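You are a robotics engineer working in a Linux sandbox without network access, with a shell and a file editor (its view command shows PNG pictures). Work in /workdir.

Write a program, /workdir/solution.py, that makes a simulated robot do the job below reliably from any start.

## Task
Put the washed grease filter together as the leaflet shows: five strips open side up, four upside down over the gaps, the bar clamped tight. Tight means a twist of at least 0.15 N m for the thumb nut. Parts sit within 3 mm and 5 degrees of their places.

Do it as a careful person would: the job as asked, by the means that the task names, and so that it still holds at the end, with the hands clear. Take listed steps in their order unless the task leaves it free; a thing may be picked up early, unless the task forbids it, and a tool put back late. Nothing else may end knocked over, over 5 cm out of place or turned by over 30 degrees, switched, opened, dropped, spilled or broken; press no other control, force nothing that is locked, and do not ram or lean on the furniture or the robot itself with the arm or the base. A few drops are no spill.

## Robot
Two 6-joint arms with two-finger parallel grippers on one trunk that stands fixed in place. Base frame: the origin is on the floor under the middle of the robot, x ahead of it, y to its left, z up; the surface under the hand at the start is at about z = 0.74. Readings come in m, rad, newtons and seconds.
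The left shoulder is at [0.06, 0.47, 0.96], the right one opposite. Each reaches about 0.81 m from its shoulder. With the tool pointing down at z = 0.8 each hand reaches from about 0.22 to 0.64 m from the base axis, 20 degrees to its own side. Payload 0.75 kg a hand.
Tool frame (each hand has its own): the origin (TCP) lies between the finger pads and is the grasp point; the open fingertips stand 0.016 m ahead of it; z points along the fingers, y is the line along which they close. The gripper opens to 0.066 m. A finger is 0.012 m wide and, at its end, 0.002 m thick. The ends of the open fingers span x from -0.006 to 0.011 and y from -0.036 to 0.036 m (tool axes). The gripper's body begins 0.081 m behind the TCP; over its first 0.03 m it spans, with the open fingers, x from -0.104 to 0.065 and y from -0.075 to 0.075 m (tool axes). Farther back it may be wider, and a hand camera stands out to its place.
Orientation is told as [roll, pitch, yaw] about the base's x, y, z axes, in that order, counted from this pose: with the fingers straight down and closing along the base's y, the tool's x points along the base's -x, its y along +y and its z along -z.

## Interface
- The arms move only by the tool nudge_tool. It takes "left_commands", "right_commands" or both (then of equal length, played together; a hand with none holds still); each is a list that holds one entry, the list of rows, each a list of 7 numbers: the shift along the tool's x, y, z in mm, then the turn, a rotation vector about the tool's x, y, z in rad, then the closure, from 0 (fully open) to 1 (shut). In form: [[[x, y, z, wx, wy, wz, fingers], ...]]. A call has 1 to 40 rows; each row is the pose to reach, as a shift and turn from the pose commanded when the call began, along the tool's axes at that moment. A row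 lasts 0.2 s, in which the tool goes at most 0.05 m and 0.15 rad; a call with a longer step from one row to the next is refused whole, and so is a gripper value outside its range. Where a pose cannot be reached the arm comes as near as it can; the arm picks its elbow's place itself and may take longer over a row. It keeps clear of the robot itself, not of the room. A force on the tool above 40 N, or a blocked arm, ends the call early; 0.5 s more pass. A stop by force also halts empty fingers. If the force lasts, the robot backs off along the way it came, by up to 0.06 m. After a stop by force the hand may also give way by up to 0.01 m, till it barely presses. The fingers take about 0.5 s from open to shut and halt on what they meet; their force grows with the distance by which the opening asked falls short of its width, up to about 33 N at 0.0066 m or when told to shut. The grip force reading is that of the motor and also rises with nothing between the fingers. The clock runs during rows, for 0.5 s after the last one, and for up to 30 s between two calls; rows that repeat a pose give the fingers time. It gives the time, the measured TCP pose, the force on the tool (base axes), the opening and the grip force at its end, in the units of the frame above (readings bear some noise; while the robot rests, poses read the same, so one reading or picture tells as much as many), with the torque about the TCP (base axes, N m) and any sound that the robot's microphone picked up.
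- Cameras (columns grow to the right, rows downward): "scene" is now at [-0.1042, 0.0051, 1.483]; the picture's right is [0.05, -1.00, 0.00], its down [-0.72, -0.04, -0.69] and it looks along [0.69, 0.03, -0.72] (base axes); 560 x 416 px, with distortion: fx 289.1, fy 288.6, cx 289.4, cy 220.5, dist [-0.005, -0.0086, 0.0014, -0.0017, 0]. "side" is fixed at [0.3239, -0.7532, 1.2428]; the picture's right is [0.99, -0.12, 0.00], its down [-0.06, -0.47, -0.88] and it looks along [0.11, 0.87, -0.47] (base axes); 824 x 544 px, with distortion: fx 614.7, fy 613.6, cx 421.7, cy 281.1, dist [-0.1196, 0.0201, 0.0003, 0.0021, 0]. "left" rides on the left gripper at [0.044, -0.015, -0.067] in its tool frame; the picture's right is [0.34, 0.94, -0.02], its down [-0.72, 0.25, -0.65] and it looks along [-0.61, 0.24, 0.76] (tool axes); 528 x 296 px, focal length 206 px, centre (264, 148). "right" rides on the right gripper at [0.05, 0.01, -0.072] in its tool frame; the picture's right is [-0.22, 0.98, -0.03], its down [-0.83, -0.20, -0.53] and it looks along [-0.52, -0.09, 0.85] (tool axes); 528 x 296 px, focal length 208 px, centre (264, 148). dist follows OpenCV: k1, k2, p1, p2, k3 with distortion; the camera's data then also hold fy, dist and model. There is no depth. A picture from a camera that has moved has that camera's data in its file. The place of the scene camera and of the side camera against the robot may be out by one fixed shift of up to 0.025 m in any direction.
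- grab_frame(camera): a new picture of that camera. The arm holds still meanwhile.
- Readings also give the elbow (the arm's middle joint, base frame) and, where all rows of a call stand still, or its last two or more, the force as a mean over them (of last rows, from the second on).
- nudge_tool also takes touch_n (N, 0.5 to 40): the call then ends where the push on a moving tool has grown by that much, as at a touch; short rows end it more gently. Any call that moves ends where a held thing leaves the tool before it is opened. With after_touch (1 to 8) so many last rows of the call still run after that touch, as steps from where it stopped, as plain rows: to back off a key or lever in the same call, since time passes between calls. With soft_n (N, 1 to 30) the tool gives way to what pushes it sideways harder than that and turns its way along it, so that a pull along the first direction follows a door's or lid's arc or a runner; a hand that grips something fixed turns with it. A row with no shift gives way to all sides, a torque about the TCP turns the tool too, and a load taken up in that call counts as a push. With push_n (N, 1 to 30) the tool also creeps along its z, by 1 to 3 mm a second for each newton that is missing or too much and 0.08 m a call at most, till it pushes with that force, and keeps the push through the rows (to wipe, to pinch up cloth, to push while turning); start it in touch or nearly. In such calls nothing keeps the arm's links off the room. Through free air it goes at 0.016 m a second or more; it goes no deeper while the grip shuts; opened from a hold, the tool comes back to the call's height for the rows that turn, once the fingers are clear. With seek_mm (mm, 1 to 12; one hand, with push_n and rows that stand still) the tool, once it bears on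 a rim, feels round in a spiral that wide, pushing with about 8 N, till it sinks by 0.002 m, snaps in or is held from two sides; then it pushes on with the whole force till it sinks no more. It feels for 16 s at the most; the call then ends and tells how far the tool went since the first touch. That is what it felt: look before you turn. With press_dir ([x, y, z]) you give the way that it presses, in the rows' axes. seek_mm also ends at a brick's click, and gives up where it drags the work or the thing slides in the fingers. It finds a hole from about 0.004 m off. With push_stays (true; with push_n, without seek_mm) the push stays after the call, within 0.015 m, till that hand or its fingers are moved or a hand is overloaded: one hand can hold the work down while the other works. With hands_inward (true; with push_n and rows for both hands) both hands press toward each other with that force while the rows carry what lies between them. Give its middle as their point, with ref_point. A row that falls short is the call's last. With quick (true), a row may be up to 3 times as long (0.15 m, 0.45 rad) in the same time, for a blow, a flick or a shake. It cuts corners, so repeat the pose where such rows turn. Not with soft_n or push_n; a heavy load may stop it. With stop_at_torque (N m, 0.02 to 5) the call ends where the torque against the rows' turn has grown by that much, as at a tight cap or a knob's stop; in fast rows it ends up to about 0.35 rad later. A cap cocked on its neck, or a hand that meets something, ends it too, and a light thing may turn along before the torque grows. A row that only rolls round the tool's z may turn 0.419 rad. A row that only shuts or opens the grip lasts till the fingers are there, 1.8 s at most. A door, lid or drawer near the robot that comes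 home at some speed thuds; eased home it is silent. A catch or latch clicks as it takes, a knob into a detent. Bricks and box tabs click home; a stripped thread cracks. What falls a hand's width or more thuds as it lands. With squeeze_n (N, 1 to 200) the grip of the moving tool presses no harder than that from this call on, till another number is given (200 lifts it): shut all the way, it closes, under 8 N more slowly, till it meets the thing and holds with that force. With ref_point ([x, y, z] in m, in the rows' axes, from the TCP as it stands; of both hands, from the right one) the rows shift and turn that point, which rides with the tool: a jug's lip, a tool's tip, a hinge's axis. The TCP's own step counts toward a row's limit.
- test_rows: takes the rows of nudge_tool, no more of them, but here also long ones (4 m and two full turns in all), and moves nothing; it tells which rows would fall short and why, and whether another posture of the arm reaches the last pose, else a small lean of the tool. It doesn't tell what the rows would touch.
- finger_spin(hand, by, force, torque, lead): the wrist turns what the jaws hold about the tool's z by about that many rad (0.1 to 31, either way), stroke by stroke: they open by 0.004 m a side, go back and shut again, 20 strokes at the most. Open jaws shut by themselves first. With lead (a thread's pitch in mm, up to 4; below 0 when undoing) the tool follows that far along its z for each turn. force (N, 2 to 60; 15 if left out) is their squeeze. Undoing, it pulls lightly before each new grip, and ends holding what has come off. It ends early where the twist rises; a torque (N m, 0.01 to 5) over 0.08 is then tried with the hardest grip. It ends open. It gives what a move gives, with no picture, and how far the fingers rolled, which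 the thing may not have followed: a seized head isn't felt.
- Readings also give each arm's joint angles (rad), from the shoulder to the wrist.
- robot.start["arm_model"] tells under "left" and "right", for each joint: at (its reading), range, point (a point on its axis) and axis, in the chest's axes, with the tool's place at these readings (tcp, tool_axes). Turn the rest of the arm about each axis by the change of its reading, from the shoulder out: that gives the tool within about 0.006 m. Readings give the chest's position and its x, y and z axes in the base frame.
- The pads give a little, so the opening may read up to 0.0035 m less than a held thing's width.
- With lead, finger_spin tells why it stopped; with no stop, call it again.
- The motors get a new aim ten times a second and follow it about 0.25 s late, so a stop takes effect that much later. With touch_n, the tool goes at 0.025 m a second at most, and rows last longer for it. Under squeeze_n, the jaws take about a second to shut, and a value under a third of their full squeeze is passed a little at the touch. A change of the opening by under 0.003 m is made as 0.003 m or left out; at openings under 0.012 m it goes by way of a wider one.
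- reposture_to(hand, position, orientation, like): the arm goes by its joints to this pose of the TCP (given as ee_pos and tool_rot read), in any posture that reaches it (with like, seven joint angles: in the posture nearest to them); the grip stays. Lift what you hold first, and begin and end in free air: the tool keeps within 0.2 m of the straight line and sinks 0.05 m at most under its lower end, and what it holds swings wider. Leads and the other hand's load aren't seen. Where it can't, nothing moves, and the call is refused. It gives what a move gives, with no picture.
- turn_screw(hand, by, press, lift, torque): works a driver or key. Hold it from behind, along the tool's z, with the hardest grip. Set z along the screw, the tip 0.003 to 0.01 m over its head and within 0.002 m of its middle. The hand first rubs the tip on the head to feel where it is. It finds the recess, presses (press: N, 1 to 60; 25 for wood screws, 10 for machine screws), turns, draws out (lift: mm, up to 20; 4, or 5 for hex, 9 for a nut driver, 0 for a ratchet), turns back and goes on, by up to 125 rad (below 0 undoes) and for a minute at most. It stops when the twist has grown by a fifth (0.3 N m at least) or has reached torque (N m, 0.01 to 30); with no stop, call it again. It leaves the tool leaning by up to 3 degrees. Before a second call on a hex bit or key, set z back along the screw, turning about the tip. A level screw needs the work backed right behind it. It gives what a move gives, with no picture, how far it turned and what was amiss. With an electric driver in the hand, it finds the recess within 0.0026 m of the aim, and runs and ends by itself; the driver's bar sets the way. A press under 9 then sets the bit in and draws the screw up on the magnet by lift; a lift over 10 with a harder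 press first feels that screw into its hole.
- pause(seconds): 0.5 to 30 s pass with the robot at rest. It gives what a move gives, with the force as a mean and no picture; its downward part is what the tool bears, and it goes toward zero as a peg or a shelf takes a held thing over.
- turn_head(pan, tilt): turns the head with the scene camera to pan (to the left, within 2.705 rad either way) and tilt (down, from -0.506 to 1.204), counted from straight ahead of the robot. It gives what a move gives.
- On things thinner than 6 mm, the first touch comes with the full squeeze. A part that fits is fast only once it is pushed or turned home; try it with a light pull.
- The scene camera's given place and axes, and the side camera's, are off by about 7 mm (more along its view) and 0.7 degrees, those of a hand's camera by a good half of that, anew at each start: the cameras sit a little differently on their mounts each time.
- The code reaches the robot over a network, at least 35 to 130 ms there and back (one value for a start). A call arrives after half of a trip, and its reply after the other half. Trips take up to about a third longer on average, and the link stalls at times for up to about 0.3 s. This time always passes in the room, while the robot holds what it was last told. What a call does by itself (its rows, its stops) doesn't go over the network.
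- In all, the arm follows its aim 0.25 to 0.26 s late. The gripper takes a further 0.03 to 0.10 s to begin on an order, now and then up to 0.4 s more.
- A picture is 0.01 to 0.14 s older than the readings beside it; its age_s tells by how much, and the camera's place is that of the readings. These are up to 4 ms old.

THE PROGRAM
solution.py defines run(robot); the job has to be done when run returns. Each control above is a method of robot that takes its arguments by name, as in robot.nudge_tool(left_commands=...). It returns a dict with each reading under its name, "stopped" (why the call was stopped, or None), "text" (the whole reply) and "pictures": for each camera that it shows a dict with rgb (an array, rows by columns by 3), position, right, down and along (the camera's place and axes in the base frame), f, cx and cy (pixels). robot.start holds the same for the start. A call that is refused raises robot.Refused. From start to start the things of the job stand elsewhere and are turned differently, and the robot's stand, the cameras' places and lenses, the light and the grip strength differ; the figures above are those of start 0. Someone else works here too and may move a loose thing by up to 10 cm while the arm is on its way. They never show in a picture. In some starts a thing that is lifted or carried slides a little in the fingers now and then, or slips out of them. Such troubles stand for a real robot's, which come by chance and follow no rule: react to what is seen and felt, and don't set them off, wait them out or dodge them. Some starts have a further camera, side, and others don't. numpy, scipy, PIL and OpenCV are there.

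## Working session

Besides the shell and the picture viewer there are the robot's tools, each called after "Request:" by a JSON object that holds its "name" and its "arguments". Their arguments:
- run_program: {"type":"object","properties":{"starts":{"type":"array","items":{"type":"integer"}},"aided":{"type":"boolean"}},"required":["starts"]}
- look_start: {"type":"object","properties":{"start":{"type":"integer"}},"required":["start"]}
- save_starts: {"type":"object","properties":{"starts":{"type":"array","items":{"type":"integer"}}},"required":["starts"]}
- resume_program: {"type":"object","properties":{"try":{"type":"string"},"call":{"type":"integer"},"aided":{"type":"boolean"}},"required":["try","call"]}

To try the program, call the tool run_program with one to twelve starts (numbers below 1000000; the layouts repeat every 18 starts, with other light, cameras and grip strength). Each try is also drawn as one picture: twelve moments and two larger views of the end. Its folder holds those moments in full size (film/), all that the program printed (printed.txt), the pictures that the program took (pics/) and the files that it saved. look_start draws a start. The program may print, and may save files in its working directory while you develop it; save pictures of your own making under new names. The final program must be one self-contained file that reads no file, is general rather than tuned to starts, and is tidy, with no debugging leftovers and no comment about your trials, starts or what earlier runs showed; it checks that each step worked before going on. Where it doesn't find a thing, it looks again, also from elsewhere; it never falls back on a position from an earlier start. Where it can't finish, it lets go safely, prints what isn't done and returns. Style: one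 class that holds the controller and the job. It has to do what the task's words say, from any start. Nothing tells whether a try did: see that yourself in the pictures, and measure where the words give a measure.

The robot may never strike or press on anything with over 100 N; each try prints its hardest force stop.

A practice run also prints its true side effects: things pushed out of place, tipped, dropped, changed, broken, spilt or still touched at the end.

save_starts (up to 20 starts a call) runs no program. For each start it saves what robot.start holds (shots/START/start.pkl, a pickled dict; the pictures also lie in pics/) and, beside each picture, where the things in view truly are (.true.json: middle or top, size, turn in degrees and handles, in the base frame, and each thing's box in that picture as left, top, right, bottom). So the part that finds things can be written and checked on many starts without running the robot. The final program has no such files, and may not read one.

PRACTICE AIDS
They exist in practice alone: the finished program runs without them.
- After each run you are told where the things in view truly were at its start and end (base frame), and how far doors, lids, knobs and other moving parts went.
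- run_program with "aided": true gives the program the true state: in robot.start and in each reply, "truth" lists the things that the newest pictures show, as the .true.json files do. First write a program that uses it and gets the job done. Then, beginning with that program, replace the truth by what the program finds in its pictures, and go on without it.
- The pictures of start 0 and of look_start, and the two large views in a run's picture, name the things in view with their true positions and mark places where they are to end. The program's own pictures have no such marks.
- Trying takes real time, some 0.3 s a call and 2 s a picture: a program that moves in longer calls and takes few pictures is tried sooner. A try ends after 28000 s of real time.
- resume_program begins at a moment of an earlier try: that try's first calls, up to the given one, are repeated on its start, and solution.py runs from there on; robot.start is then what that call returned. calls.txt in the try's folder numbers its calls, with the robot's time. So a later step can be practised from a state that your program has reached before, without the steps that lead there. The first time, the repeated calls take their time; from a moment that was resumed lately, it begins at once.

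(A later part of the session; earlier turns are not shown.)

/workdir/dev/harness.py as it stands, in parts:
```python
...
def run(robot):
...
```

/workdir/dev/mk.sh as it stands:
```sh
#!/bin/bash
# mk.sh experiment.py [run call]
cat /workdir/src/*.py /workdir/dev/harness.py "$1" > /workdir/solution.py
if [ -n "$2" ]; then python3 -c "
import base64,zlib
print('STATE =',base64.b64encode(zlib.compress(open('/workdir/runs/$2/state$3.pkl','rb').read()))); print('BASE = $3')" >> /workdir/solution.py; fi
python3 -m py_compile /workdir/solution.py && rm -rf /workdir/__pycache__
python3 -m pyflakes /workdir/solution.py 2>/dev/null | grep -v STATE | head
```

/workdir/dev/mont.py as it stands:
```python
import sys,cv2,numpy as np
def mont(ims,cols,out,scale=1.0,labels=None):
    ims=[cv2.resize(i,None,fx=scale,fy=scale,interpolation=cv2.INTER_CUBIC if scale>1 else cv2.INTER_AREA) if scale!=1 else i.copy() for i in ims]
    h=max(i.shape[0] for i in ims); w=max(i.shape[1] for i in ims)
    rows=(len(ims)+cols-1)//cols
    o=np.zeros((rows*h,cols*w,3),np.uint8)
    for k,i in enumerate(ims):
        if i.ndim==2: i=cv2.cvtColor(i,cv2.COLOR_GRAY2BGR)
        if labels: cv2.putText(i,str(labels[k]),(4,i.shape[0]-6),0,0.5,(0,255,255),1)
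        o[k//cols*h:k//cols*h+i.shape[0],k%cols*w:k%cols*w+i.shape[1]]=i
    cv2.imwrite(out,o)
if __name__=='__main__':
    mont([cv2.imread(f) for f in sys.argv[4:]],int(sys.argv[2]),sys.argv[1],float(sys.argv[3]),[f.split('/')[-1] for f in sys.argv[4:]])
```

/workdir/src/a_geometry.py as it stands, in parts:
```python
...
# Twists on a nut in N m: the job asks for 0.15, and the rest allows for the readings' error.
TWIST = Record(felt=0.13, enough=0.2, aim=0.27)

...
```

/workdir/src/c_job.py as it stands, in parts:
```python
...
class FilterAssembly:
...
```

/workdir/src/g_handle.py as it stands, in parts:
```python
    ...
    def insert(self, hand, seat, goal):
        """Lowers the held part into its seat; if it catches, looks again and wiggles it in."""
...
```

```bash
cd /workdir && cat src/e_find.py src/f_plan.py
```

```text
    # ------------------------------------------------------------ finding things

    def things(self, *but):
        return [thing for thing in (self.frame, *self.parts) if all(thing is not b for b in but)]

    def loose(self, name=None):
        return [part for part in self.things(self.frame, *(seat.part for seat in self.seats))
                if name in (None, part.kind.name)]

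    def seat_pose(self, seat):
        return self.frame.pose @ seat.pose

    def leaflet_clearance(self, points):
        """The least height of points over the leaflet, which leans back from behind the board."""
        if self.board is None:
            return 1.0
        along, across, height = np.moveaxis(apply(inverse(self.board.pose), points), -1, 0)
        behind = across * np.sign(self.board.pose[0, 1]) - self.board.shape.bounds[1, 1]
        return np.min(height + 0.03 - 1.2 * behind, axis=-1, initial=1.0,
                      where=(behind > 0) & (np.abs(along) < 0.27))

    def find_frame(self):
        """Finds the frame roughly, with the head's camera or else with a hand's."""
        sizes, level = (0.86, 0.92, 0.98, 1.04), 0.75
        for pan, tilt, hand in ((0.1, 0.9, None), (-0.1, 1.0, None), (0, 0.9, "left"), (0, 0.9, "right")):
            self.reading = self.robot.turn_head(pan=pan, tilt=tilt)
            if hand:
                self.reposture(hand, self.vantage(hand, np.array([0.47, 0.05, level]), (-0.12, 0, 0.42), 0))
                view = self.look(hand)
                self.reposture(hand, shift(0.26, 0.55 * HANDS[hand], 1.05) @ DOWN)
            else:
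                view = view_of(self.robot.grab_frame(camera="scene")["pictures"]["scene"])
            fit, size = self.spot_frame(view, level, sizes)
            if fit.score > 0.64:
                return shift(*fit.pose[:3, 3]) @ turn(z=heading(fit.pose) % np.pi), size
        raise Setback("the filter's frame is nowhere to be seen")

    def get_ready(self):
        """Calibrates both arms on the frame and learns the size of the parts."""
        for hand, side in HANDS.items():
            self.reposture(hand, shift(0.36, 0.25 * side, 1.03) @ DOWN)
            self.calibrate_fingers(hand)
            self.reposture(hand, shift(0.26, 0.55 * side, 1.05) @ DOWN)
        pose, self.size = self.find_frame()
        self.frame, views = Record(pose=pose, shape=frame_shape(self.size)), []
        for hand, side in HANDS.items():
            views += self.tour(hand, [(pose[:3, 3] + (0, side * aside, 0.02), (x, side * y, z), side * yaw)
                                      for aside, x, y, z, yaw in CALIBRATION_VIEWS])
            self.park(hand)
        self.calibrate(views)
        self.level = self.frame.pose[2, 3]
        self.kinds, self.seats = kinds_of(self.size), seats_of(self.size)
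        self.frame.kind = self.kinds["frame"]

    def fit_frame(self, views, doubt):
        """Follows the frame to where the views show it, and gives the proof."""
        frame = self.frame
        fit = search(views, frame.shape, frame.pose, spread(doubt, 0.0005, 0.002, 5 * doubt),
                     self.things(frame))
        was = frame.pose  #D
        self.move_frame_to(level_at(fit.pose, self.level))
        self.note = fit.count, (to_vector(inverse(was) @ fit.pose) * 1000).round(1)[[0, 1, 5]]  #D
        return support(views, frame.shape, fit.pose, self.things(frame))

    def track_frame(self, views, doubt=0.0025):
        proof = self.fit_frame(views, doubt)
        DEBUG('   frame %.2f' % proof, *self.note)  #D
        if proof < 0.45:
            raise Setback("the frame isn't where it was")

    def refind_frame(self, views):
        plan = plan_view(views, WORK_AREA, self.level + self.size * FRAME.top, 0.003)
        fits = []
        for pose in [self.frame.pose] + rectangles(plan, *self.frame.shape.bounds[1, :2], 6):
            self.move_frame_to(level_at(pose, self.level))
            near = best_views(views, self.frame.shape, self.frame.pose, 4)
            fits.append((self.fit_frame(near, 0.004), self.frame.pose))
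        self.move_frame_to(max(fits, key=lambda fit: fit[0])[1])
        DEBUG('   refind', np.round([f[0] for f in fits], 2))  #D
        self.track_frame(best_views(views, self.frame.shape, self.frame.pose, 4))

    def locate(self, views, part, root, draws=1500):
        """Fits a loose part, as lying flat if that fits about as well, and gives the proof."""
        others = [thing for thing in self.things(part) if norm((thing.pose - part.pose)[:3, 3]) < 0.25]
        part.pose = search(views, part.shape, part.pose, root, others, draws).pose
        part.proof = support(views, part.shape, part.pose, others)
        feet = apply(part.pose, corners(part.shape.bounds)[::2])[:, 2]
        for height in (self.level, self.level - BOARD.z):
            if part.proof > 0.45 and np.abs(feet + 0.001 - height).max() < 0.007:
                pose = search(views, part.shape, level_at(part.pose, height),
                              spread(0.002, 0.0001, 0.001, 0.01), others, 300).pose
                proof = support(views, part.shape, pose, others)
                if proof > part.proof - 0.1:
                    part.pose, part.proof = pose, max(proof, part.proof)
        return part.proof

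    def move_frame_to(self, pose):
        for seat in self.seats:
            if seat.part:
                seat.part.pose = pose @ inverse(self.frame.pose) @ seat.part.pose
        self.frame.pose = pose

    def find_board(self, views):
        plan, angle = plan_view(views, WORK_AREA, self.level, 0.003), heading(self.frame.pose)
        fits = []
        for size in np.arange(0.92, 1.09, 0.02):
            shape = board_shape(size)
            for pose in rectangles(plan, size * BOARD.x, size * BOARD.y, 1, (angle - 0.4, angle + 0.4)):
                fit = refine(views, shape, shift(z=self.level) @ pose, spread(0.004, 0.0003, 0.001, 0.01))
                fits.append(Record(pose=fit.pose, shape=shape, proof=support(views, shape, fit.pose)))
        self.board = max(fits, key=lambda fit: fit.proof)

    def candidates(self, views, names, lift):
        """Fits of these kinds of part wherever the views suggest one that far over the board."""
        found, proposals = [], {}
        for name in names:
            kind = self.kinds[name]
            x, y, top = kind.shape.bounds[1].round(4)
            if (x, y) not in proposals:
                plan = plan_view(views, WORK_AREA, self.level + lift + (0.1 if name == "bar" else 0.85) * top)
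                proposals[x, y] = (dark_spots(plan, x, 25) if name == "nut"
                                   else rectangles(plan, x, y, 15 if name == "bar" else 70))
            slant = 2.5 if lift else 1
            root = (spread(0.004, 0.005, 0.2, 0.001) if name == "nut"
                    else np.diag([0.012, 0.005, 0.005, 0.08 * slant, 0.005 * slant / x, 0.03]))
            for pose in proposals[x, y]:
                outside = ground_gap(pose[None, :3, 3], self.board)
                height = self.level + lift - BOARD.z * np.clip(0.5 + outside / (2 * x), 0, 1)
                part = Record(kind=kind, shape=kind.shape, pose=shift(z=height) @ pose)
                near = best_views(views, kind.shape, part.pose, 4)
                if outside < 0.15 and len(near) > 1:
                    self.locate(near, part, root, 1500 if lift else 500)
                    part.proof *= self.plausibility(views, part) * (0.95 if lift else 1)
                    found.append(part)
        return found

    def plausibility(self, views, part):
        """Less than one for a strip seen the wrong way up, or a part where one was sought in vain."""
        factor = 0.88 ** sum(name == part.kind.name and norm((pose - part.pose)[:3, 3]) < 0.008
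                             for name, pose in self.phantoms)
        if "strip" in part.kind.name:
            hollow = hollowness(views, part.shape, part.pose)
            factor *= min(0.35 + hollow, 1) if "lower" in part.kind.name else min(1.25 - hollow, 0.9)
        return factor

    def overlaps(self, part):
        """Whether a part would take up room that something else already has."""
        core = apply(part.pose, lattice(part.shape.solids[0] if part.kind.name == "bar" else
                                        part.shape.bounds + [[0.003], [-0.003]], 0.006))
        return any((distances(core, thing.pose, self.bulk(thing)) < 0).mean() > 0.1
                   for thing in self.things(part))

    def bulk(self, thing):
        return thing.shape.solids if thing.kind.name in ("frame", "bar") else thing.shape.bounds[None]

    def missing(self, name):
        return (sum(seat.name == name for seat in self.seats)
                - sum(part.kind.name == name for part in self.parts))

    def take_stock(self):
        """Looks the whole work place over and lists the loose parts anew."""
        views = []
        for hand, side in HANDS.items():
            self.park(OTHER[hand])
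            views += self.tour(hand, [(np.array([x, side * y, self.level]), (ahead, 0, 0.3), side * yaw)
                                      for x, y, ahead, yaw in SURVEY_VIEWS])
        self.parts = [seat.part for seat in self.seats if seat.part]
        self.refind_frame(views)
        if self.board is None:
            self.find_board(views)
        self.review(best_views(views, self.frame.shape, self.frame.pose, 5))
        self.find_parts(views)
        DEBUG('stock', *['%s %.2f %s' % (p.kind.name[0], p.proof, ERR(self, p)) for p in self.loose()], sep='\n   ')  #D

    def find_parts(self, views):
        """Looks for the missing parts on the board and, if some aren't clear, on other things."""
        known, found = self.parts, []
        names = [name for name in self.kinds if self.missing(name) > 0]
        for lift in (0, 0.014, 0.028):
            self.parts = list(known)
            found += self.candidates(views, names, lift)
            for part in sorted(found, key=lambda part: -part.proof):
                if part.proof > 0.5 and self.missing(part.kind.name) > 0 and not self.overlaps(part):
                    self.parts.append(part)
            names = [name for name in names if self.missing(name) > 0
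                     or any(part.proof < 0.66 for part in self.loose(name))]

    # ------------------------------------------------------------ planning

    def reaches(self, kind, poses):
        """Which grasps of a part are within the arms' length, by hand, pose and grasp."""
        wrists = placed(poses, kind.wrists)
        return np.array([norm(wrists - arm.chain.points[1]) < REACH for arm in self.arms.values()])

    def crowding(self, part, pose, grasps=slice(None)):
        """For each grasp a cost for how near other things are to the hand; infinite if too near."""
        points = apply(pose, part.kind.hands[grasps])
        room = np.minimum(distances(points, self.board.pose, self.board.shape.solids),
                          points[..., 2] - self.level + BOARD.z) + 0.001
        for thing in self.loose() if part is self.frame else self.things(part):
            if ground_gap(pose[None, :3, 3], thing) < 0.2:
                solids = thing.shape.solids if len(thing.shape.solids) else [thing.shape.bounds]
                room = np.minimum(room, distances(points, thing.pose, solids))
        tips, rest = room[..., :12].min(-1), room.min(-1)
        cost = 800 * (0.002 - tips).clip(min=0) + 400 * (0.001 - rest).clip(min=0)
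        return np.where((tips > -0.002) & (rest > -0.006) & (self.leaflet_clearance(points) > 0),
                        cost, np.inf)

    def pick_costs(self, part):
        """The cost of taking a part from where it lies, by hand and grasp."""
        return np.where(self.reaches(part.kind, part.pose),
                        part.kind.costs + self.crowding(part, part.pose), np.inf)

    def place_costs(self, kind, goals, seat=None):
        """Nought where a grasp will do at a goal, else infinite, by hand, goal, turn and grasp."""
        fine = self.reaches(kind, np.asarray(goals)[..., None, :, :] @ np.array(kind.turns))
        if seat and seat.name == "nut":
            fine &= np.array([grasp.lean == 0 for grasp in kind.grasps])
        if seat and seat.name == "lower strip" and abs(seat.pose[0, 3]) > 1.5 * PITCH * self.size:
            inward = np.array([grasp.pose[1, 3] for grasp in kind.grasps]) * np.sign(seat.pose[0, 3])
            fine &= np.array([inward, -inward]) > 0.01
        return np.where(fine, np.float32(0), np.float32(np.inf))

    def plan_move(self, part, goal, seat=None):
        """The easiest way for one hand to bring a part to goal, or None."""
        costs = part.picks[:, None] + self.place_costs(part.kind, goal, seat)
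        best, limit = None, np.inf
        for index in np.argsort(costs, axis=None, kind="stable"):
            side, turning, k = np.unravel_index(index, costs.shape)
            cost, hand, grasp = costs.flat[index], list(HANDS)[side], part.kind.grasps[k]
            if cost >= limit:
                break
            end = goal @ part.kind.turns[turning]
            ends = [self.posture(hand, pose @ grasp.pose) for pose in (part.pose, end)]
            if ends[0] is not None and ends[1] is not None:
                cost += 0.08 * abs(ends[0][5] - ends[1][5]) + 0.02 * abs(ends[1][5])
                cost += 0 if seat else self.crowding(part, end, k)
                if cost < limit:
                    best = Record(part=part, hand=hand, grasp=grasp, goal=end, seat=seat, cost=cost)
                    limit = cost
        return best

    def plan_first(self, part, goals, costs):
        """A move to the cheapest of these goals that turns out to be possible, or None."""
        for index in np.argsort(costs)[:min(30, np.isfinite(costs).sum())]:
            move = self.plan_move(part, goals[index])
            if move:
                move.cost = costs[index]
                return move
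        return None

    def free_spots(self, kind, things):
        """Poses on the board in which a part would lie clear of these things, and a cost for each."""
        places = apply(self.board.pose, lattice(
            self.board.shape.bounds * (1, 1, 0) + [[0.03, 0.03, 0], [-0.03, -0.03, 0]], 0.02)[::2])
        turns = [turn(z=a) for a in np.arange(1 if kind.name == "nut" else 8) * np.pi / 8]
        spots = np.array([rigid(self.frame.pose[:3, :3], (*place[:2], self.level)) @ turning
                          for place in places for turning in turns])
        points = placed(spots, footprint(kind.shape))
        overhang = distances(points, self.board.pose, self.board.shape.solids).max(-1)
        room = np.min([ground_gap(points, thing) for thing in things] + [np.ones(len(spots))], axis=0)
        fine = (room > 0.012) & (overhang < 0.2 * kind.shape.bounds[1, 0])
        return spots[fine], (30 * (0.035 - room).clip(min=0) + 30 * overhang)[fine]

    def plan_relay(self, part, seats):
        """A move that lays a part down where it is easy to take on to one of the seats."""
        kind = part.kind
        spots, costs = self.free_spots(kind, self.things(part))
        onward = np.min([self.place_costs(kind, self.seat_pose(seat), seat) for seat in seats], (0, 2))
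        costs += np.where(self.reaches(kind, spots), (onward + kind.costs)[:, None], np.inf).min((0, 2))
        costs += 0.6 * (self.place_costs(kind, spots).min(2) + part.picks[:, None]).min((0, 2))
        return self.plan_first(part, spots, COST.relay + costs + norm((spots - part.pose)[:, :3, 3]))

    def plan_clearing(self, part, avoid=()):
        """A move that lays a part down nearby, away from some more places."""
        spots, costs = self.free_spots(part.kind, self.things(part) + list(avoid))
        costs += (self.place_costs(part.kind, spots).min(2) + part.picks[:, None]).min((0, 2))
        costs += np.where(self.reaches(part.kind, spots), part.kind.costs, np.inf).min((0, 2))
        return self.plan_first(part, spots, costs + 4 * norm((spots - part.pose)[:, :3, 3]))

    def work_left(self, frames):
        """For each of these poses of the frame, about what filling its open seats would cost."""
        total = np.zeros(len(frames))
        for stage, seats in enumerate(self.stages()):
            kind, parts = self.kinds[seats[0].name], self.loose(seats[0].name)
            if not parts:
                continue
            spots, _ = self.free_spots(kind, self.loose())
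            shared = np.where(self.reaches(kind, spots), kind.costs, np.inf).min(2).max(0) < COST.easy
            points = placed(spots[shared], footprint(kind.shape, 0.05))
            relay = [COST.relay if (ground_gap(points, Record(pose=pose, shape=self.frame.shape))
                                    > 0.02).any() else np.inf for pose in frames]
            pairs = np.zeros((len(frames), len(seats), len(parts)))
            for row, seat in enumerate(seats):
                place = self.place_costs(kind, frames @ seat.pose, seat).min(2)
                for column, part in enumerate(parts):
                    pairs[:, row, column] = np.minimum((place + part.picks[:, None]).min((0, 2)),
                                                       (place + kind.costs).min((0, 2)) + relay)
            if stage == 0:
                total += pairs.min((1, 2)).clip(max=40)
            for k, costs in enumerate(pairs.clip(max=COST.out_of_reach)):
                total[k] += (0.4 if stage else 1) * costs[linear_sum_assignment(costs)].sum()
        return total

    def plan_slide(self, needed):
        """A move that slides the frame to where the work is easier, or clears its way there."""
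        frame, loose = self.frame, self.loose()
        steps = np.array(list(itertools.product(np.arange(-14, 15) * 0.02, np.arange(-4, 5) * 0.02)))
        steps = steps[np.abs(steps[:, 1]) <= 0.02 + 0.5 * np.abs(steps[:, 0])]
        frames = np.array([frame.pose @ shift(*step) for step in steps])
        work = self.work_left(frames)
        staying = np.inf if needed else work[norm(steps).argmin()]
        overhang = distances(placed(frames, corners(frame.shape.bounds)[::2]), self.board.pose,
                             self.board.shape.solids).max(-1)
        costs = work + COST.slide + norm(steps * (6, 15))
        costs += (self.place_costs(frame.kind, frames).min(2) + frame.picks[:, None]).min((0, 2))
        costs[(overhang > max(0.01, overhang[norm(steps).argmin()])) | (norm(steps) < 0.03)] = np.inf
        sweeps = [[Record(pose=between(frame.pose, pose, share), shape=frame.shape)
                   for share in (0.3, 0.65, 1)] for pose in frames]
        prints = [apply(part.pose, footprint(part.shape)) for part in loose]
        blockers = [[part for part, points in zip(loose, prints) if any(
            ground_gap(points, swept) < min(0.01, ground_gap(points, frame) - 0.003) for swept in sweep)]
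            for sweep in sweeps]
        costs += [(COST.relay + 1) * len(parts) for parts in blockers]
        for k in np.argsort(costs)[:min(10, (costs < staying).sum())]:
            move = (self.plan_clearing(blockers[k][0], sweeps[k]) if blockers[k]
                    else self.plan_move(frame, frames[k]))
            if move:
                return move
        return None

    def stages(self):
        """The open seats, kind by kind in the leaflet's order."""
        open_seats = [seat for seat in self.seats if seat.part is None]
        return [list(seats) for _, seats in itertools.groupby(open_seats, lambda seat: seat.name)]

    def plan_next(self):
        """The next move: a part into its seat if that is easy, else what makes it easier."""
        seats = self.stages()[0]
        strays = [part for part in self.loose()
                  if ground_gap(apply(part.pose, footprint(part.shape)), self.frame) < -0.005]
        parts = strays[:1] or self.loose(seats[0].name)
        if not parts:
            raise Setback(f"no loose {seats[0].name} is to be seen")
        for part in parts:
            part.picks = self.pick_costs(part)
        if parts[0].kind.name != seats[0].name:
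            return self.plan_clearing(parts[0])
        moves = [self.plan_move(part, self.seat_pose(seat), seat) for part in parts for seat in seats]
        easy = [move for move in moves if move and move.cost < COST.easy]
        if easy:
            return min(easy, key=lambda move: move.cost + 6 * norm((move.part.pose - self.frame.pose)[:3, 3]))
        for thing in [self.frame] + self.loose():
            thing.picks = self.pick_costs(thing)
        moves = list(filter(None, moves + [self.plan_relay(part, seats) for part in parts]))
        slide = None if strays else self.plan_slide(needed=not moves)
        return slide or min(moves, key=lambda move: move.cost, default=None)
```

```bash
cd /workdir && cat src/g_handle.py src/h_nuts.py; cat dev/lib.py dev/ed.py
```

```text
    # ------------------------------------------------------------ handling

    def grip(self, hand, part, grasp):
        """Looks at a part once more from just above, goes down round it and grips it."""
        arm = self.arms[hand]
        self.travel(hand, shift(z=0.04) @ part.pose @ grasp.pose)
        self.phantoms.append((part.kind.name, part.pose))
        if all(part is not other for other in self.loose()):
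            self.track_frame(self.look_with_both(), 0.004)
        elif self.locate([self.look(hand)], part, spread(0.002, 0.001, 0.02, 0.012)) < 0.55:
            raise Setback(f"a {part.kind.name} isn't where it was")
        DEBUG('   found', ERR(self, part), '%.2f' % getattr(part, 'proof', 0))  #D
        goal = part.pose @ grasp.pose
        above = part.pose @ shift(z=grasp.depth + 0.008) @ grasp.pose
        arm.closure = 1 - grasp.opening / OPEN
        self.follow(hand, line(self.tool(hand), above))
        self.settle(hand, above)
        self.follow(hand, line(above, goal, 0.005))
        DEBUG('   down', ((self.tool(hand) - goal)[:3, 3] * 1000).round(1))  #D
        if (self.tool(hand) - goal)[2, 3] > 0.004:
            raise Setback(f"the fingers didn't get down round a {part.kind.name}")
        self.set_gap(hand, 0)
        DEBUG('   gap %.1f of %.1f' % (self.gap(hand) * 1000, grasp.width * 1000), self.reading[hand + '_grasp_force'])  #D
        if not -0.005 < self.gap(hand) - grasp.width < 0.003:
            raise Setback(f"the fingers didn't close on a {part.kind.name}")
        self.phantoms.pop()
        arm.part, arm.grasp, arm.origin = part, grasp, part.pose
        arm.hold = inverse(self.tool(hand)) @ part.pose
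        arm.hold[1, 3] = inverse(grasp.pose)[1, 3]

    def let_go(self, hand):
        arm = self.arms[hand]
        arm.part = None
        self.set_gap(hand, arm.grasp.opening - 0.001)
        self.follow(hand, line(self.tool(hand), shift(z=0.035) @ self.tool(hand), 0.005))
        arm.closure = 0.0

    def check_hold(self, hand, views):
        """Sees how the part lies in the hand, also if it has slid there."""
        arm, part = self.arms[hand], self.arms[hand].part
        slack = np.diag([0.002, 0.0005, 0.0015, 0.03, 0.05, 0.01])
        root = adjoint(inverse(arm.hold) @ shift(*TIP)) @ slack
        pose = self.tool(hand) @ arm.hold
        proof, part.pose = best_fit(views, part.shape, [(pose, root), (pose, root * (3, 1, 3, 1, 3, 1))],
                                    self.things(part), 0.03)
        DEBUG('   hold %.2f' % proof, (to_vector(shift(*-TIP) @ inverse(self.tool(hand)) @ part.pose @ inverse(arm.hold) @ shift(*TIP)) * 1000).round(1), ERR(self, part))  #D
        if proof < 0.42:
            raise Setback(f"the {part.kind.name} isn't seen in the hand")
        arm.hold = inverse(self.tool(hand)) @ part.pose

    def line_up(self, hand, seat, within):
        """Brings the held part just over its seat, and gives the tool's pose with it seated."""
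        arm, other = self.arms[hand], OTHER[hand]
        side, arm.part.pose = HANDS[other], self.tool(hand) @ arm.hold
        self.watch(other, arm.part.pose[:3, 3])
        views = self.look_with_both()
        if seat.name == "bar":
            stud = apply(self.frame.pose, self.size * np.array([side * FRAME.stud_x, 0, FRAME.stud_top]))
            views += self.tour(other, [(stud, (x, side * y, z), side * yaw) for x, y, z, yaw in STUD_VIEWS])
        self.check_hold(hand, views)
        self.track_frame(views)
        tool = self.frame.pose @ within @ inverse(arm.hold)
        ends = apply(arm.hold, 0.8 * arm.part.shape.bounds * (1, 0, 0))
        self.settle(hand, shift(z=seat.depth + 0.005) @ tool, ends, 0.0008)
        return tool

    def insert(self, hand, seat, goal):
        """Lowers the held part into its seat; if it catches, looks again and wiggles it in."""
        arm, within = self.arms[hand], inverse(self.frame.pose) @ goal
        self.travel(hand, shift(z=seat.depth + 0.01) @ goal @ inverse(arm.hold))
        for wiggle in (0, 0.0015, 0.002, 0.0025, 0.003):
            tool = self.line_up(hand, seat, within)
            way = [shift(wiggle * np.cos(k), wiggle * np.sin(k), seat.depth + 0.001 - 0.0006 * k) @ tool
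                   for k in range(0, 15, 1 if wiggle else 5)]
            for stage in (shift(z=seat.depth - 0.009) @ tool, shift(z=-0.002) @ tool):
                self.follow(hand, way + line(way[-1], stage, 0.004))
                way = [stage]
                DEBUG('   in', ((self.tool(hand) - stage)[:3, 3] * 1000).round(1), self.reading[hand + '_contact_force'])  #D
                if (self.tool(hand) - stage)[2, 3] > 0.006:
                    break
            else:
                return
            self.follow(hand, line(self.tool(hand), shift(z=seat.depth + 0.012) @ tool))
        raise Setback(f"the {arm.part.kind.name} won't go into its place")

    def lay_down(self, hand, goal):
        arm = self.arms[hand]
        tool = goal @ inverse(arm.hold)
        self.travel(hand, shift(z=0.01) @ tool)
        self.follow(hand, line(self.tool(hand), shift(z=-0.002) @ tool, 0.004))
        arm.part.pose = goal
        self.let_go(hand)

    def slide_frame(self, hand, goal):
        arm = self.arms[hand]
        self.follow(hand, line(self.tool(hand), goal @ inverse(arm.hold), 0.006))
        self.move_frame_to(level_at(self.tool(hand) @ arm.hold, self.level))
        self.let_go(hand)
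        self.track_frame(self.look_over(hand, self.frame.pose[:3, 3]), 0.008)

    def look_over(self, hand, place):
        """Pictures of a place on the frame, from two sides and from where the other hand is."""
        target, side = (place + self.frame.pose[:3, 3]) / 2, HANDS[hand]
        views = self.tour(hand, [(target, (-0.12, 0.0, 0.2), 0.0), (target, (-0.03, 0.13 * side, 0.21), 0.0)])
        return views + [self.look(OTHER[hand])]

    def review(self, views):
        """Checks the topmost layer of fitted parts; one that doesn't sit well counts as loose."""
        filled = [seat for seat in self.seats if seat.part and not seat.turned]
        if any(seat.turned for seat in self.seats):
            filled = [seat for seat in filled if seat.name == "nut"]
        for seat in [seat for seat in filled if seat.name == filled[-1].name]:
            part, place = seat.part, self.seat_pose(seat)
            guesses = [(place, np.diag([0.001, 0.002, 0.0005, 0.01, 0.005, 0.02])),
                       (shift(z=0.007) @ place, np.diag([0.003, 0.003, 0.005, 0.06, 0.08, 0.03]))]
            part.proof, part.pose = best_fit(views, part.shape, guesses, self.things(part), 0.07)
            offset = inverse(place) @ part.pose
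            height = apply(offset, corners(part.shape.bounds)[::2])[:, 2].max()
            if part.proof < 0.45:
                seat.part, self.parts = None, self.things(self.frame, part)
            elif height > 0.006 or abs(offset[1, 3]) > (0.002 if seat.name == "upper strip" else 0.004):
                seat.part = None
            DEBUG('   seated' if seat.part else '   UNSEATED', '%.2f' % part.proof, (to_vector(offset) * 1000).round(1), TRUE(self, seat))  #D

    def make(self, move):
        hand, part, seat = move.hand, move.part, move.seat
        DEBUG('MOVE', part.kind.name, hand, 'cost %.1f lean %.2f' % (move.cost, move.grasp.lean), (apply(move.grasp.pose, TIP) * 1000).round(), 'seat %.0f' % (seat.pose[0, 3] * 1000) if seat else move.goal[:2, 3], 'call', len(self.robot.log)); SAVE(self)  #D
        self.watch(OTHER[hand], move.goal[:3, 3], part.pose @ move.grasp.pose, move.goal @ move.grasp.pose)
        self.grip(hand, part, move.grasp)
        if part is self.frame:
            self.slide_frame(hand, move.goal)
        elif seat is None:
            self.travel(hand, shift(z=0.055) @ move.goal @ move.grasp.pose)
            self.check_hold(hand, self.look_with_both())
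            self.lay_down(hand, move.goal)
        else:
            self.insert(hand, seat, move.goal)
            seat.part, part.pose = part, self.seat_pose(seat)
            self.let_go(hand)
            views = self.look_over(hand, move.goal[:3, 3])
            self.track_frame(views)
            self.review(views)

    # ------------------------------------------------------------ the nuts

    def twist(self, hand):
        """The torque against a clockwise turn, with the wrist's own friction in it."""
        return self.reading[f"{hand}_wrist_torque"][2]

    def stroke(self, hand, seat, press):
        """Grips a nut with the wrist wound back and turns it as far as it goes freely."""
        nut, grasp, side = seat.part, seat.part.kind.grasps[0], HANDS[hand]
        sunk = min(seat.turned / (2 * np.pi) * NUT.lead, FRAME.thread - FRAME.tight)
        nut.pose = shift(z=-self.size * sunk) @ self.seat_pose(seat)
        angles = backward(self.arms[hand].chain, nut.pose @ grasp.pose, self.angles(hand))
        nut.pose = nut.pose @ turn(z=2.75 - side * (angles - self.arms[hand].offsets)[5])
        self.grip(hand, nut, grasp)
        self.arms[hand].part, start = None, self.angles(hand)[5]
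        way = [shift(z=-press) @ nut.pose @ turn(z=-angle) @ grasp.pose for angle in np.linspace(0, 5.3, 40)]
        free = self.follow(hand, way, may_stop=True, stop_at_torque=TWIST.felt)
        seat.turned += abs(self.angles(hand)[5] - start)
        return free

    def pull_tight(self, hand, idle):
        """Turns on in small steps, and gives the greatest twist that two readings in a row show."""
        step, twists = shift(*TIP) @ turn(z=0.02) @ shift(*-TIP), [0.0]
        while len(twists) < 20 and min(twists[-2:]) < TWIST.aim:
            self.send(hand, [self.arms[hand].command @ step] * 3)
            twists.append(self.twist(hand) - idle)
        DEBUG('   twists', np.round(twists, 2), 'idle %.2f' % idle)  #D
        return np.minimum(twists[1:], twists[:-1]).max()

    def screw_on(self, seat):
        """Runs a nut down its stud stroke by stroke, and tightens it."""
        nut, place = seat.part, self.seat_pose(seat)
        hand = min(HANDS, key=lambda hand: stretch(self.arms[hand].chain, place @ DOWN))
        DEBUG('SCREW', hand, 'call', len(self.robot.log)); SAVE(self)  #D
        self.watch(OTHER[hand], self.frame.pose[:3, 3], place)
        idle, twists = [], []
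        for _ in range(16):
            if self.stroke(hand, seat, 0.002 + 0.003 * sum(twist > TWIST.felt for twist in twists)):
                idle.append(self.twist(hand))
                self.let_go(hand)
                continue
            twists.append(self.pull_tight(hand, np.median(idle or 0.15)))
            self.set_gap(hand, self.arms[hand].grasp.opening)
            self.withdraw(hand)
            if twists[-1] >= TWIST.aim or sum(twist > TWIST.felt for twist in twists) == 3:
                break
        views = self.look_over(hand, place[:3, 3])
        self.track_frame(views, 0.006)
        proof, nut.pose = best_fit(views, nut.shape, [(nut.pose, spread(0.0005, 0.003, 0.01, 0.001))],
                                   self.things(nut), 0)
        height = nut.pose[2, 3] - self.level - self.size * FRAME.tight
        DEBUG('   NUT turns %.1f proof %.2f height %.1f' % (seat.turned / 6.283, proof, height * 1000), np.round(idle, 2), np.round(twists, 2), TRUE(self, seat))  #D
        if proof < 0.45 or height > 0.003:
            seat.turned = 0.0
            raise Setback("a nut hasn't run down its stud")
        seat.twist = max(twists, default=0.0)
        if seat.twist < TWIST.enough:
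            raise Setback("a nut hasn't come tight")

    # ------------------------------------------------------------ the job

    def assemble(self):
        for _ in range(45):
            slack = [seat for seat in self.seats
                     if seat.name == "nut" and seat.part and seat.twist < TWIST.enough]
            if slack:
                self.screw_on(slack[0])
            elif not self.stages():
                return
            elif move := self.plan_next():
                self.make(move)
            else:
                raise Setback(f"neither hand can bring a {self.stages()[0][0].name} to its place")
        raise Setback("the parts don't stay in their places")

    def free_hands(self):
        """Lays down what is still held where it came from, and leaves both hands open above it."""
        for hand, arm in self.arms.items():
            if arm.part is self.frame or (arm.part and self.gap(hand) < 0.5 * arm.grasp.width):
                arm.part = None
            if not arm.part:
                self.set_gap(hand, self.gap(hand) + 0.007)
            self.withdraw(hand)
        for hand, arm in self.arms.items():
            if arm.part:
                self.park(OTHER[hand])
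                self.lay_down(hand, arm.origin)
            self.set_gap(hand, OPEN)

    def attempt(self, *steps):
        try:
            for step in steps:
                step()
        except (Setback, self.robot.Refused) as setback:
            print(f"Setback: {setback}")
            DEBUG('   at call', len(self.robot.log) - 1); self.seats and SAVE(self)  #D
            return False
        return True

    def run(self):
        for _ in range(MAX_SETBACKS):
            preparing = () if self.seats else (self.get_ready,)
            if self.attempt(self.free_hands, *preparing, self.take_stock, self.assemble):
                break
        for _ in range(3):
            if self.attempt(self.free_hands, *(functools.partial(self.park, hand) for hand in HANDS)):
                break
        undone = [f"a {seat.name} isn't {'tight' if seat.part else 'in its place'}" for seat in self.seats
                  if not seat.part or (seat.name == "nut" and seat.twist < TWIST.enough)]
        if undone or not self.seats:
            print("Not done:", "; ".join(undone) or "nothing is put together")
        else:
            print("The filter is put together and both nuts are tight.")
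import sys,time,pickle,glob,os
sys.path.insert(0,'/workdir/dev')
from mont import mont
exec(compile(''.join(open(f).read() for f in sorted(glob.glob('/workdir/src/*.py'))),'core','exec'))
np.set_printoptions(precision=2,suppress=True,linewidth=200)
cv2.setNumThreads(1)
def load(run):
    L=pickle.load(open(f'/workdir/runs/{run}/log.pkl','rb')); P=[]
    for o in L[1:]:
        if 'taken' in o and o.get('pictures'):
            (c,p),=o['pictures'].items(); P.append(dict(cam=c,tag=o['tag'],pic=p,o=o,img=p['rgb'][...,::-1].copy()))
    return L,P
def bgr(v):
    return np.uint8(255*cv2.cvtColor(v.lab/np.float32([1,1.5,1.5]),cv2.COLOR_Lab2BGR).clip(0,1))
COL=[(0,255,0),(255,255,0),(0,0,255),(255,0,255),(0,255,255),(255,128,0)]
def draw(v,items,sc=2,mask=True):
    im=cv2.resize(bgr(v),None,fx=sc,fy=sc,interpolation=cv2.INTER_CUBIC)
    if mask:
        cs,_=cv2.findContours(cv2.resize(v.free,im.shape[1::-1],interpolation=0),cv2.RETR_LIST,cv2.CHAIN_APPROX_NONE); cv2.drawContours(im,cs,-1,(200,80,80),1)
    for k,p in enumerate(items):
        P=edge_samples(v,p.shape,p.pose,[o for o in items if o is not p],max(2.5,5/sc))[0]
        for u in (pixels_of(v,apply(p.pose,P))+0.5)*sc-0.5: cv2.circle(im,tuple(np.rint(u*16).astype(int)),8,COL[k%6],-1,cv2.LINE_AA,4)
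    return im
def rd(o,h): return rigid(Rotation.from_euler('xyz',o[h+'_tool_rot']).as_matrix(),o[h+'_ee_pos'])@DOWN

import json
def shot(k):
    return pickle.load(open(f'/workdir/shots/{k}/start.pkl','rb')), json.load(open(f'/workdir/shots/{k}/pics/000_scene.true.json'))
DEBUG=print
class Fake:
    def __init__(s,L): s.start=L[0]
    def grab_frame(s,camera): return s.next
def replay(run):
    L,P=load(run); r=Fake(L); J=FilterAssembly(r)
    def look(p):
        J.reading=r.next=p['o']; return J.look(p['cam'])
    return L,P,J,r,look
def calibrated(k):
    L,P,J,r,look=replay(f'005_start{k}'); J.arms,J.size,J.frame,J.level=pickle.load(open(f'/workdir/dev/cal{k}.pkl','rb'))
    return L,P,J,r,look
def tpose(t):
    T=shift(*t['centre'])@turn(z=np.radians(t['yaw']))
    if t['name']=='baffle strip': return T@turn(z=np.pi/2)@turn(x=np.pi*(t['tilt']>90))
    if t['name'] in('clamp bar','filter frame','thumb nut'): T[2,3]=t['foot_top_z'][0]
    return T
def crop(v,items,c,w,h,sc):
    im=draw(v,items,sc,False); u=np.int32(pixels_of(v,np.array(c))*sc); im=cv2.copyMakeBorder(im,h,h,w,w,0)
    return im[max(0,u[1]+h//2):u[1]+h+h//2,max(0,u[0]+w//2):u[0]+w+w//2]
def ba(G,make,free,items,root,its=10):
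    """items: Record(v,size,pose,expected,others)"""
    for it in range(its):
        w=1.5 if it<3 else 0.8
        Hs=np.eye(len(free))*1e4; bs=np.zeros(len(free)); sc=[]
        sh0=make(1.0); shs=[]
        for k in free:
            setattr(G,k,getattr(G,k)+1e-5); shs.append((make(1.0).edges-sh0.edges)/1e-5); setattr(G,k,getattr(G,k)-1e-5)
        for e in items:
            sh=make(e.size); f=refine([e.v],sh,e.pose,root,e.others,expected=e.expected,widths=(w,)); e.pose=f.pose
            if f.count<8: continue
            sc.append(f.score)
            P,D,_=edge_samples(e.v,sh,e.pose,e.others,3); u,n=edge_normals(e.v,e.pose,P,D); off,st=edge_peaks(e.v,u,n,np.ceil(2.5*w+1))
            vo=st*np.exp(-.5*(off/w)**2); t=vo.sum(1); y=(vo*off).sum(1)/(t+1e-9); W=t/(t+.25)
            C=inverse(e.v.pose)@e.pose; S=apply(C,P); sl=n*e.v.focal/S[:,2:]; sl=np.c_[sl,-(sl*S[:,:2]).sum(1)/S[:,2]]@C[:3,:3]; Jc=np.c_[sl,np.cross(P,sl)]
            A=sh.edges[:,0]; B=sh.edges[:,1]-A; tt=(((P[:,None]-A)*B).sum(2)/(B*B).sum(1)).clip(0,1); d=norm(A+tt[...,None]*B-P[:,None]); i=d.argmin(1); tt=tt[np.arange(len(P)),i][:,None]; W=W*(d.min(1)<1e-6)
            Gm=np.array([((s[i,0]*(1-tt)+s[i,1]*tt)*e.size*sl).sum(1) for s in shs]).T
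            Ai=np.linalg.inv((Jc.T*W)@Jc+np.linalg.inv(root@root.T)); Bm=(Gm.T*W)@Jc
            Hs+=(Gm.T*W)@Gm-Bm@Ai@Bm.T; bs+=(Gm.T*W)@y-Bm@Ai@((Jc.T*W)@y)
        for k,x in zip(free,np.linalg.solve(Hs,bs)): setattr(G,k,getattr(G,k)+1.5*x)
        if it in(0,its//2,its-1): print(round(np.mean(sc),3),' '.join(f'{k}={getattr(G,k)*1000:.2f}' for k in free))
def commands(L,h):
    c=rd(L[0],h)
    for o in L:
        kw=o.get('kw',{})
        if o.get('call')=='reposture_to' and kw['hand']==h: c=rd({h+'_tool_rot':kw['orientation'],h+'_ee_pos':kw['position']},h)
        if h+'_commands' in kw and o['call']=='nudge_tool':
            c=c@from_vector(np.array(kw[h+'_commands'][0][-1][:6])/np.repeat([1000,1],3))
            if o['stopped']: c=rd(o,h)
        yield o,c
def recal(run):
    L,P,J,r,look=replay(run); J.arms,J.size,J.frame,J.level=pickle.load(open(f'/workdir/runs/{run}/cal.pkl','rb'))
    J.kinds,J.seats=kinds_of(J.size),seats_of(J.size); J.frame.kind=J.kinds['frame']; J.frame.shape=J.frame.kind.shape
    for p in P: p['i']=[k for k,o in enumerate(L) if o is p['o']][0]
    return L,P,J,r,look
def state(run,call,log=None):
    L,P,J,r,look=log or recal(run); st=pickle.load(open(f'/workdir/runs/{run}/state{call}.pkl','rb')); T=st['things']
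    for p in T: p.kind=J.kinds[p.name]; p.shape=p.kind.shape
    J.frame,J.parts,J.board=T[0],T[1:],st['board']
    for s,(i,d) in zip(J.seats,st['seats']): s.part,s.done=None if i is None else T[i],d
    return L,P,J,r,look
def truths(k):
    T={}
    for f in glob.glob(f'/workdir/shots/{k}/pics/*.true.json'):
        for t in json.load(open(f))['things']: T[t['name'],tuple(t['centre'])]=t
    return list(T.values())
import glob
def sub(old,new,count=1):
    hits=[f for f in glob.glob('/workdir/src/*.py') if old in open(f).read()]
    assert len(hits)==1,(hits,old[:60])
    s=open(hits[0]).read(); assert count==0 or s.count(old)==count,(s.count(old),old[:60])
    open(hits[0],'w').write(s.replace(old,new))
def redef(name,new):
    """replace a whole def (function or method) by new text"""
    import re
    for f in glob.glob('/workdir/src/*.py'):
        s=open(f).read(); m=re.search(r'^( *)def %s\('%name,s,re.M)
        if m:
            lines=s[m.start():].split('\n'); n=1; last=1
            while n<len(lines) and (not lines[n].strip() or len(lines[n])-len(lines[n].lstrip())>len(m.group(1))):
                n+=1
                if lines[n-1].strip(): last=n
            rest='\n'.join(lines[last:])
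            new=new.strip('\n')
            open(f,'w').write(s[:m.start()]+(new+'\n'+rest if new else rest.lstrip('\n'))); return
    raise KeyError(name)
```

```bash
cd /workdir && ls runs | tail -5; grep -E "twists|NUT|SCREW" runs/016_start0/printed.txt | cut -c1-220
```

```text
012_start0
013_start0
014_start0
015_start0
016_start0
SCREW right call 30
   twists [ 0.   -0.02 -0.02  0.01 -0.03  0.03  0.   -0.01 -0.02 -0.03 -0.01  0.04 -0.06  0.03 -0.07  0.03  0.03  0.    0.   -0.03] idle 0.11
   twists [ 0.   -0.04  0.02 -0.02  0.02 -0.01 -0.04 -0.05  0.    0.01  0.02 -0.01  0.04 -0.03 -0.02  0.   -0.07 -0.06  0.01 -0.03] idle 0.11
   twists [0.   0.11 0.26 0.37 0.35] idle 0.12
   NUT turns 6.0 proof 0.62 height -0.7 [0.11 0.05 0.12 0.15 0.13 0.12] [0.03 0.01 0.35] TRUE [ 0.2  1.3 39. ]
SCREW left call 235
   twists [ 0.   -0.03 -0.06  0.01 -0.05 -0.03  0.01  0.    0.01 -0.02 -0.02 -0.01 -0.02  0.    0.05 -0.01 -0.03 -0.05 -0.03 -0.02] idle 0.15
   twists [ 0.   -0.01 -0.02 -0.06 -0.02 -0.03 -0.02 -0.01 -0.03 -0.02 -0.01 -0.07 -0.05 -0.04 -0.03 -0.01 -0.05  0.   -0.01 -0.01] idle 0.15
   twists [ 0.    0.01 -0.05 -0.05 -0.01 -0.02 -0.04  0.01 -0.03 -0.03 -0.01 -0.01 -0.03 -0.05 -0.03 -0.03 -0.03 -0.03 -0.05 -0.01] idle 0.15
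   twists [ 0.   -0.02 -0.02  0.02  0.01 -0.02 -0.03 -0.01 -0.05 -0.02  0.04  0.01 -0.04  0.01 -0.03 -0.03 -0.05  0.02 -0.01 -0.01] idle 0.14
   twists [ 0.    0.    0.01 -0.03 -0.03  0.   -0.02 -0.05 -0.05 -0.02 -0.04  0.02 -0.01 -0.02  0.01 -0.01 -0.03  0.02 -0.04  0.  ] idle 0.14
   twists [ 0.   -0.04 -0.04  0.   -0.01 -0.01  0.   -0.02  0.01  0.    0.01  0.   -0.04 -0.02 -0.01  0.02 -0.01  0.    0.    0.01] idle 0.14
   twists [ 0.   -0.02  0.   -0.01 -0.02 -0.03 -0.01 -0.02 -0.03 -0.01  0.   -0.04 -0.01 -0.01  0.   -0.03  0.02  0.   -0.02 -0.05] idle 0.14
   twists [ 0.   -0.01 -0.01 -0.03  0.    0.    0.01  0.01  0.02  0.01  0.04 -0.02  0.02 -0.04  0.05  0.03  0.06 -0.05  0.03 -0.01] idle 0.13
   twists [0.   0.05 0.31 0.36] idle 0.13
   NUT turns 5.7 proof 0.69 height -0.6 [0.15 0.19 0.13 0.13 0.09] [ 0.   -0.01  0.    0.01  0.    0.    0.    0.03  0.31] TRUE [ 0.4 -0.5 39. ]
```

```bash
cd /workdir && export OMP_NUM_THREADS=1 && python3 - <<'E'
import sys; sys.path.insert(0,'dev'); from ed import *
sub("TWIST = Record(felt=0.13, enough=0.2, aim=0.27)","TWIST = Record(felt=0.1, stop=0.2, enough=0.2, aim=0.27)\nMAX_SETBACKS = 8")
sub("stop_at_torque=TWIST.felt","stop_at_torque=TWIST.stop")
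sub("while len(twists) < 20 and min(twists[-2:]) < TWIST.aim:","while len(twists) < (20 if max(twists) > TWIST.felt else 8) and min(twists[-2:]) < TWIST.aim:")
sub("for _ in range(16):\n            if self.stroke","for _ in range(24):\n            if self.stroke")
E
cat > dev/e2.py <<'E'
MAX_SETBACKS=4
def main(r):
    J=r.job=FilterAssembly(r); J.run(); print('\n'*1+' '*2500)
E
dev/mk.sh dev/e2.py
```

```text
(no output)
```

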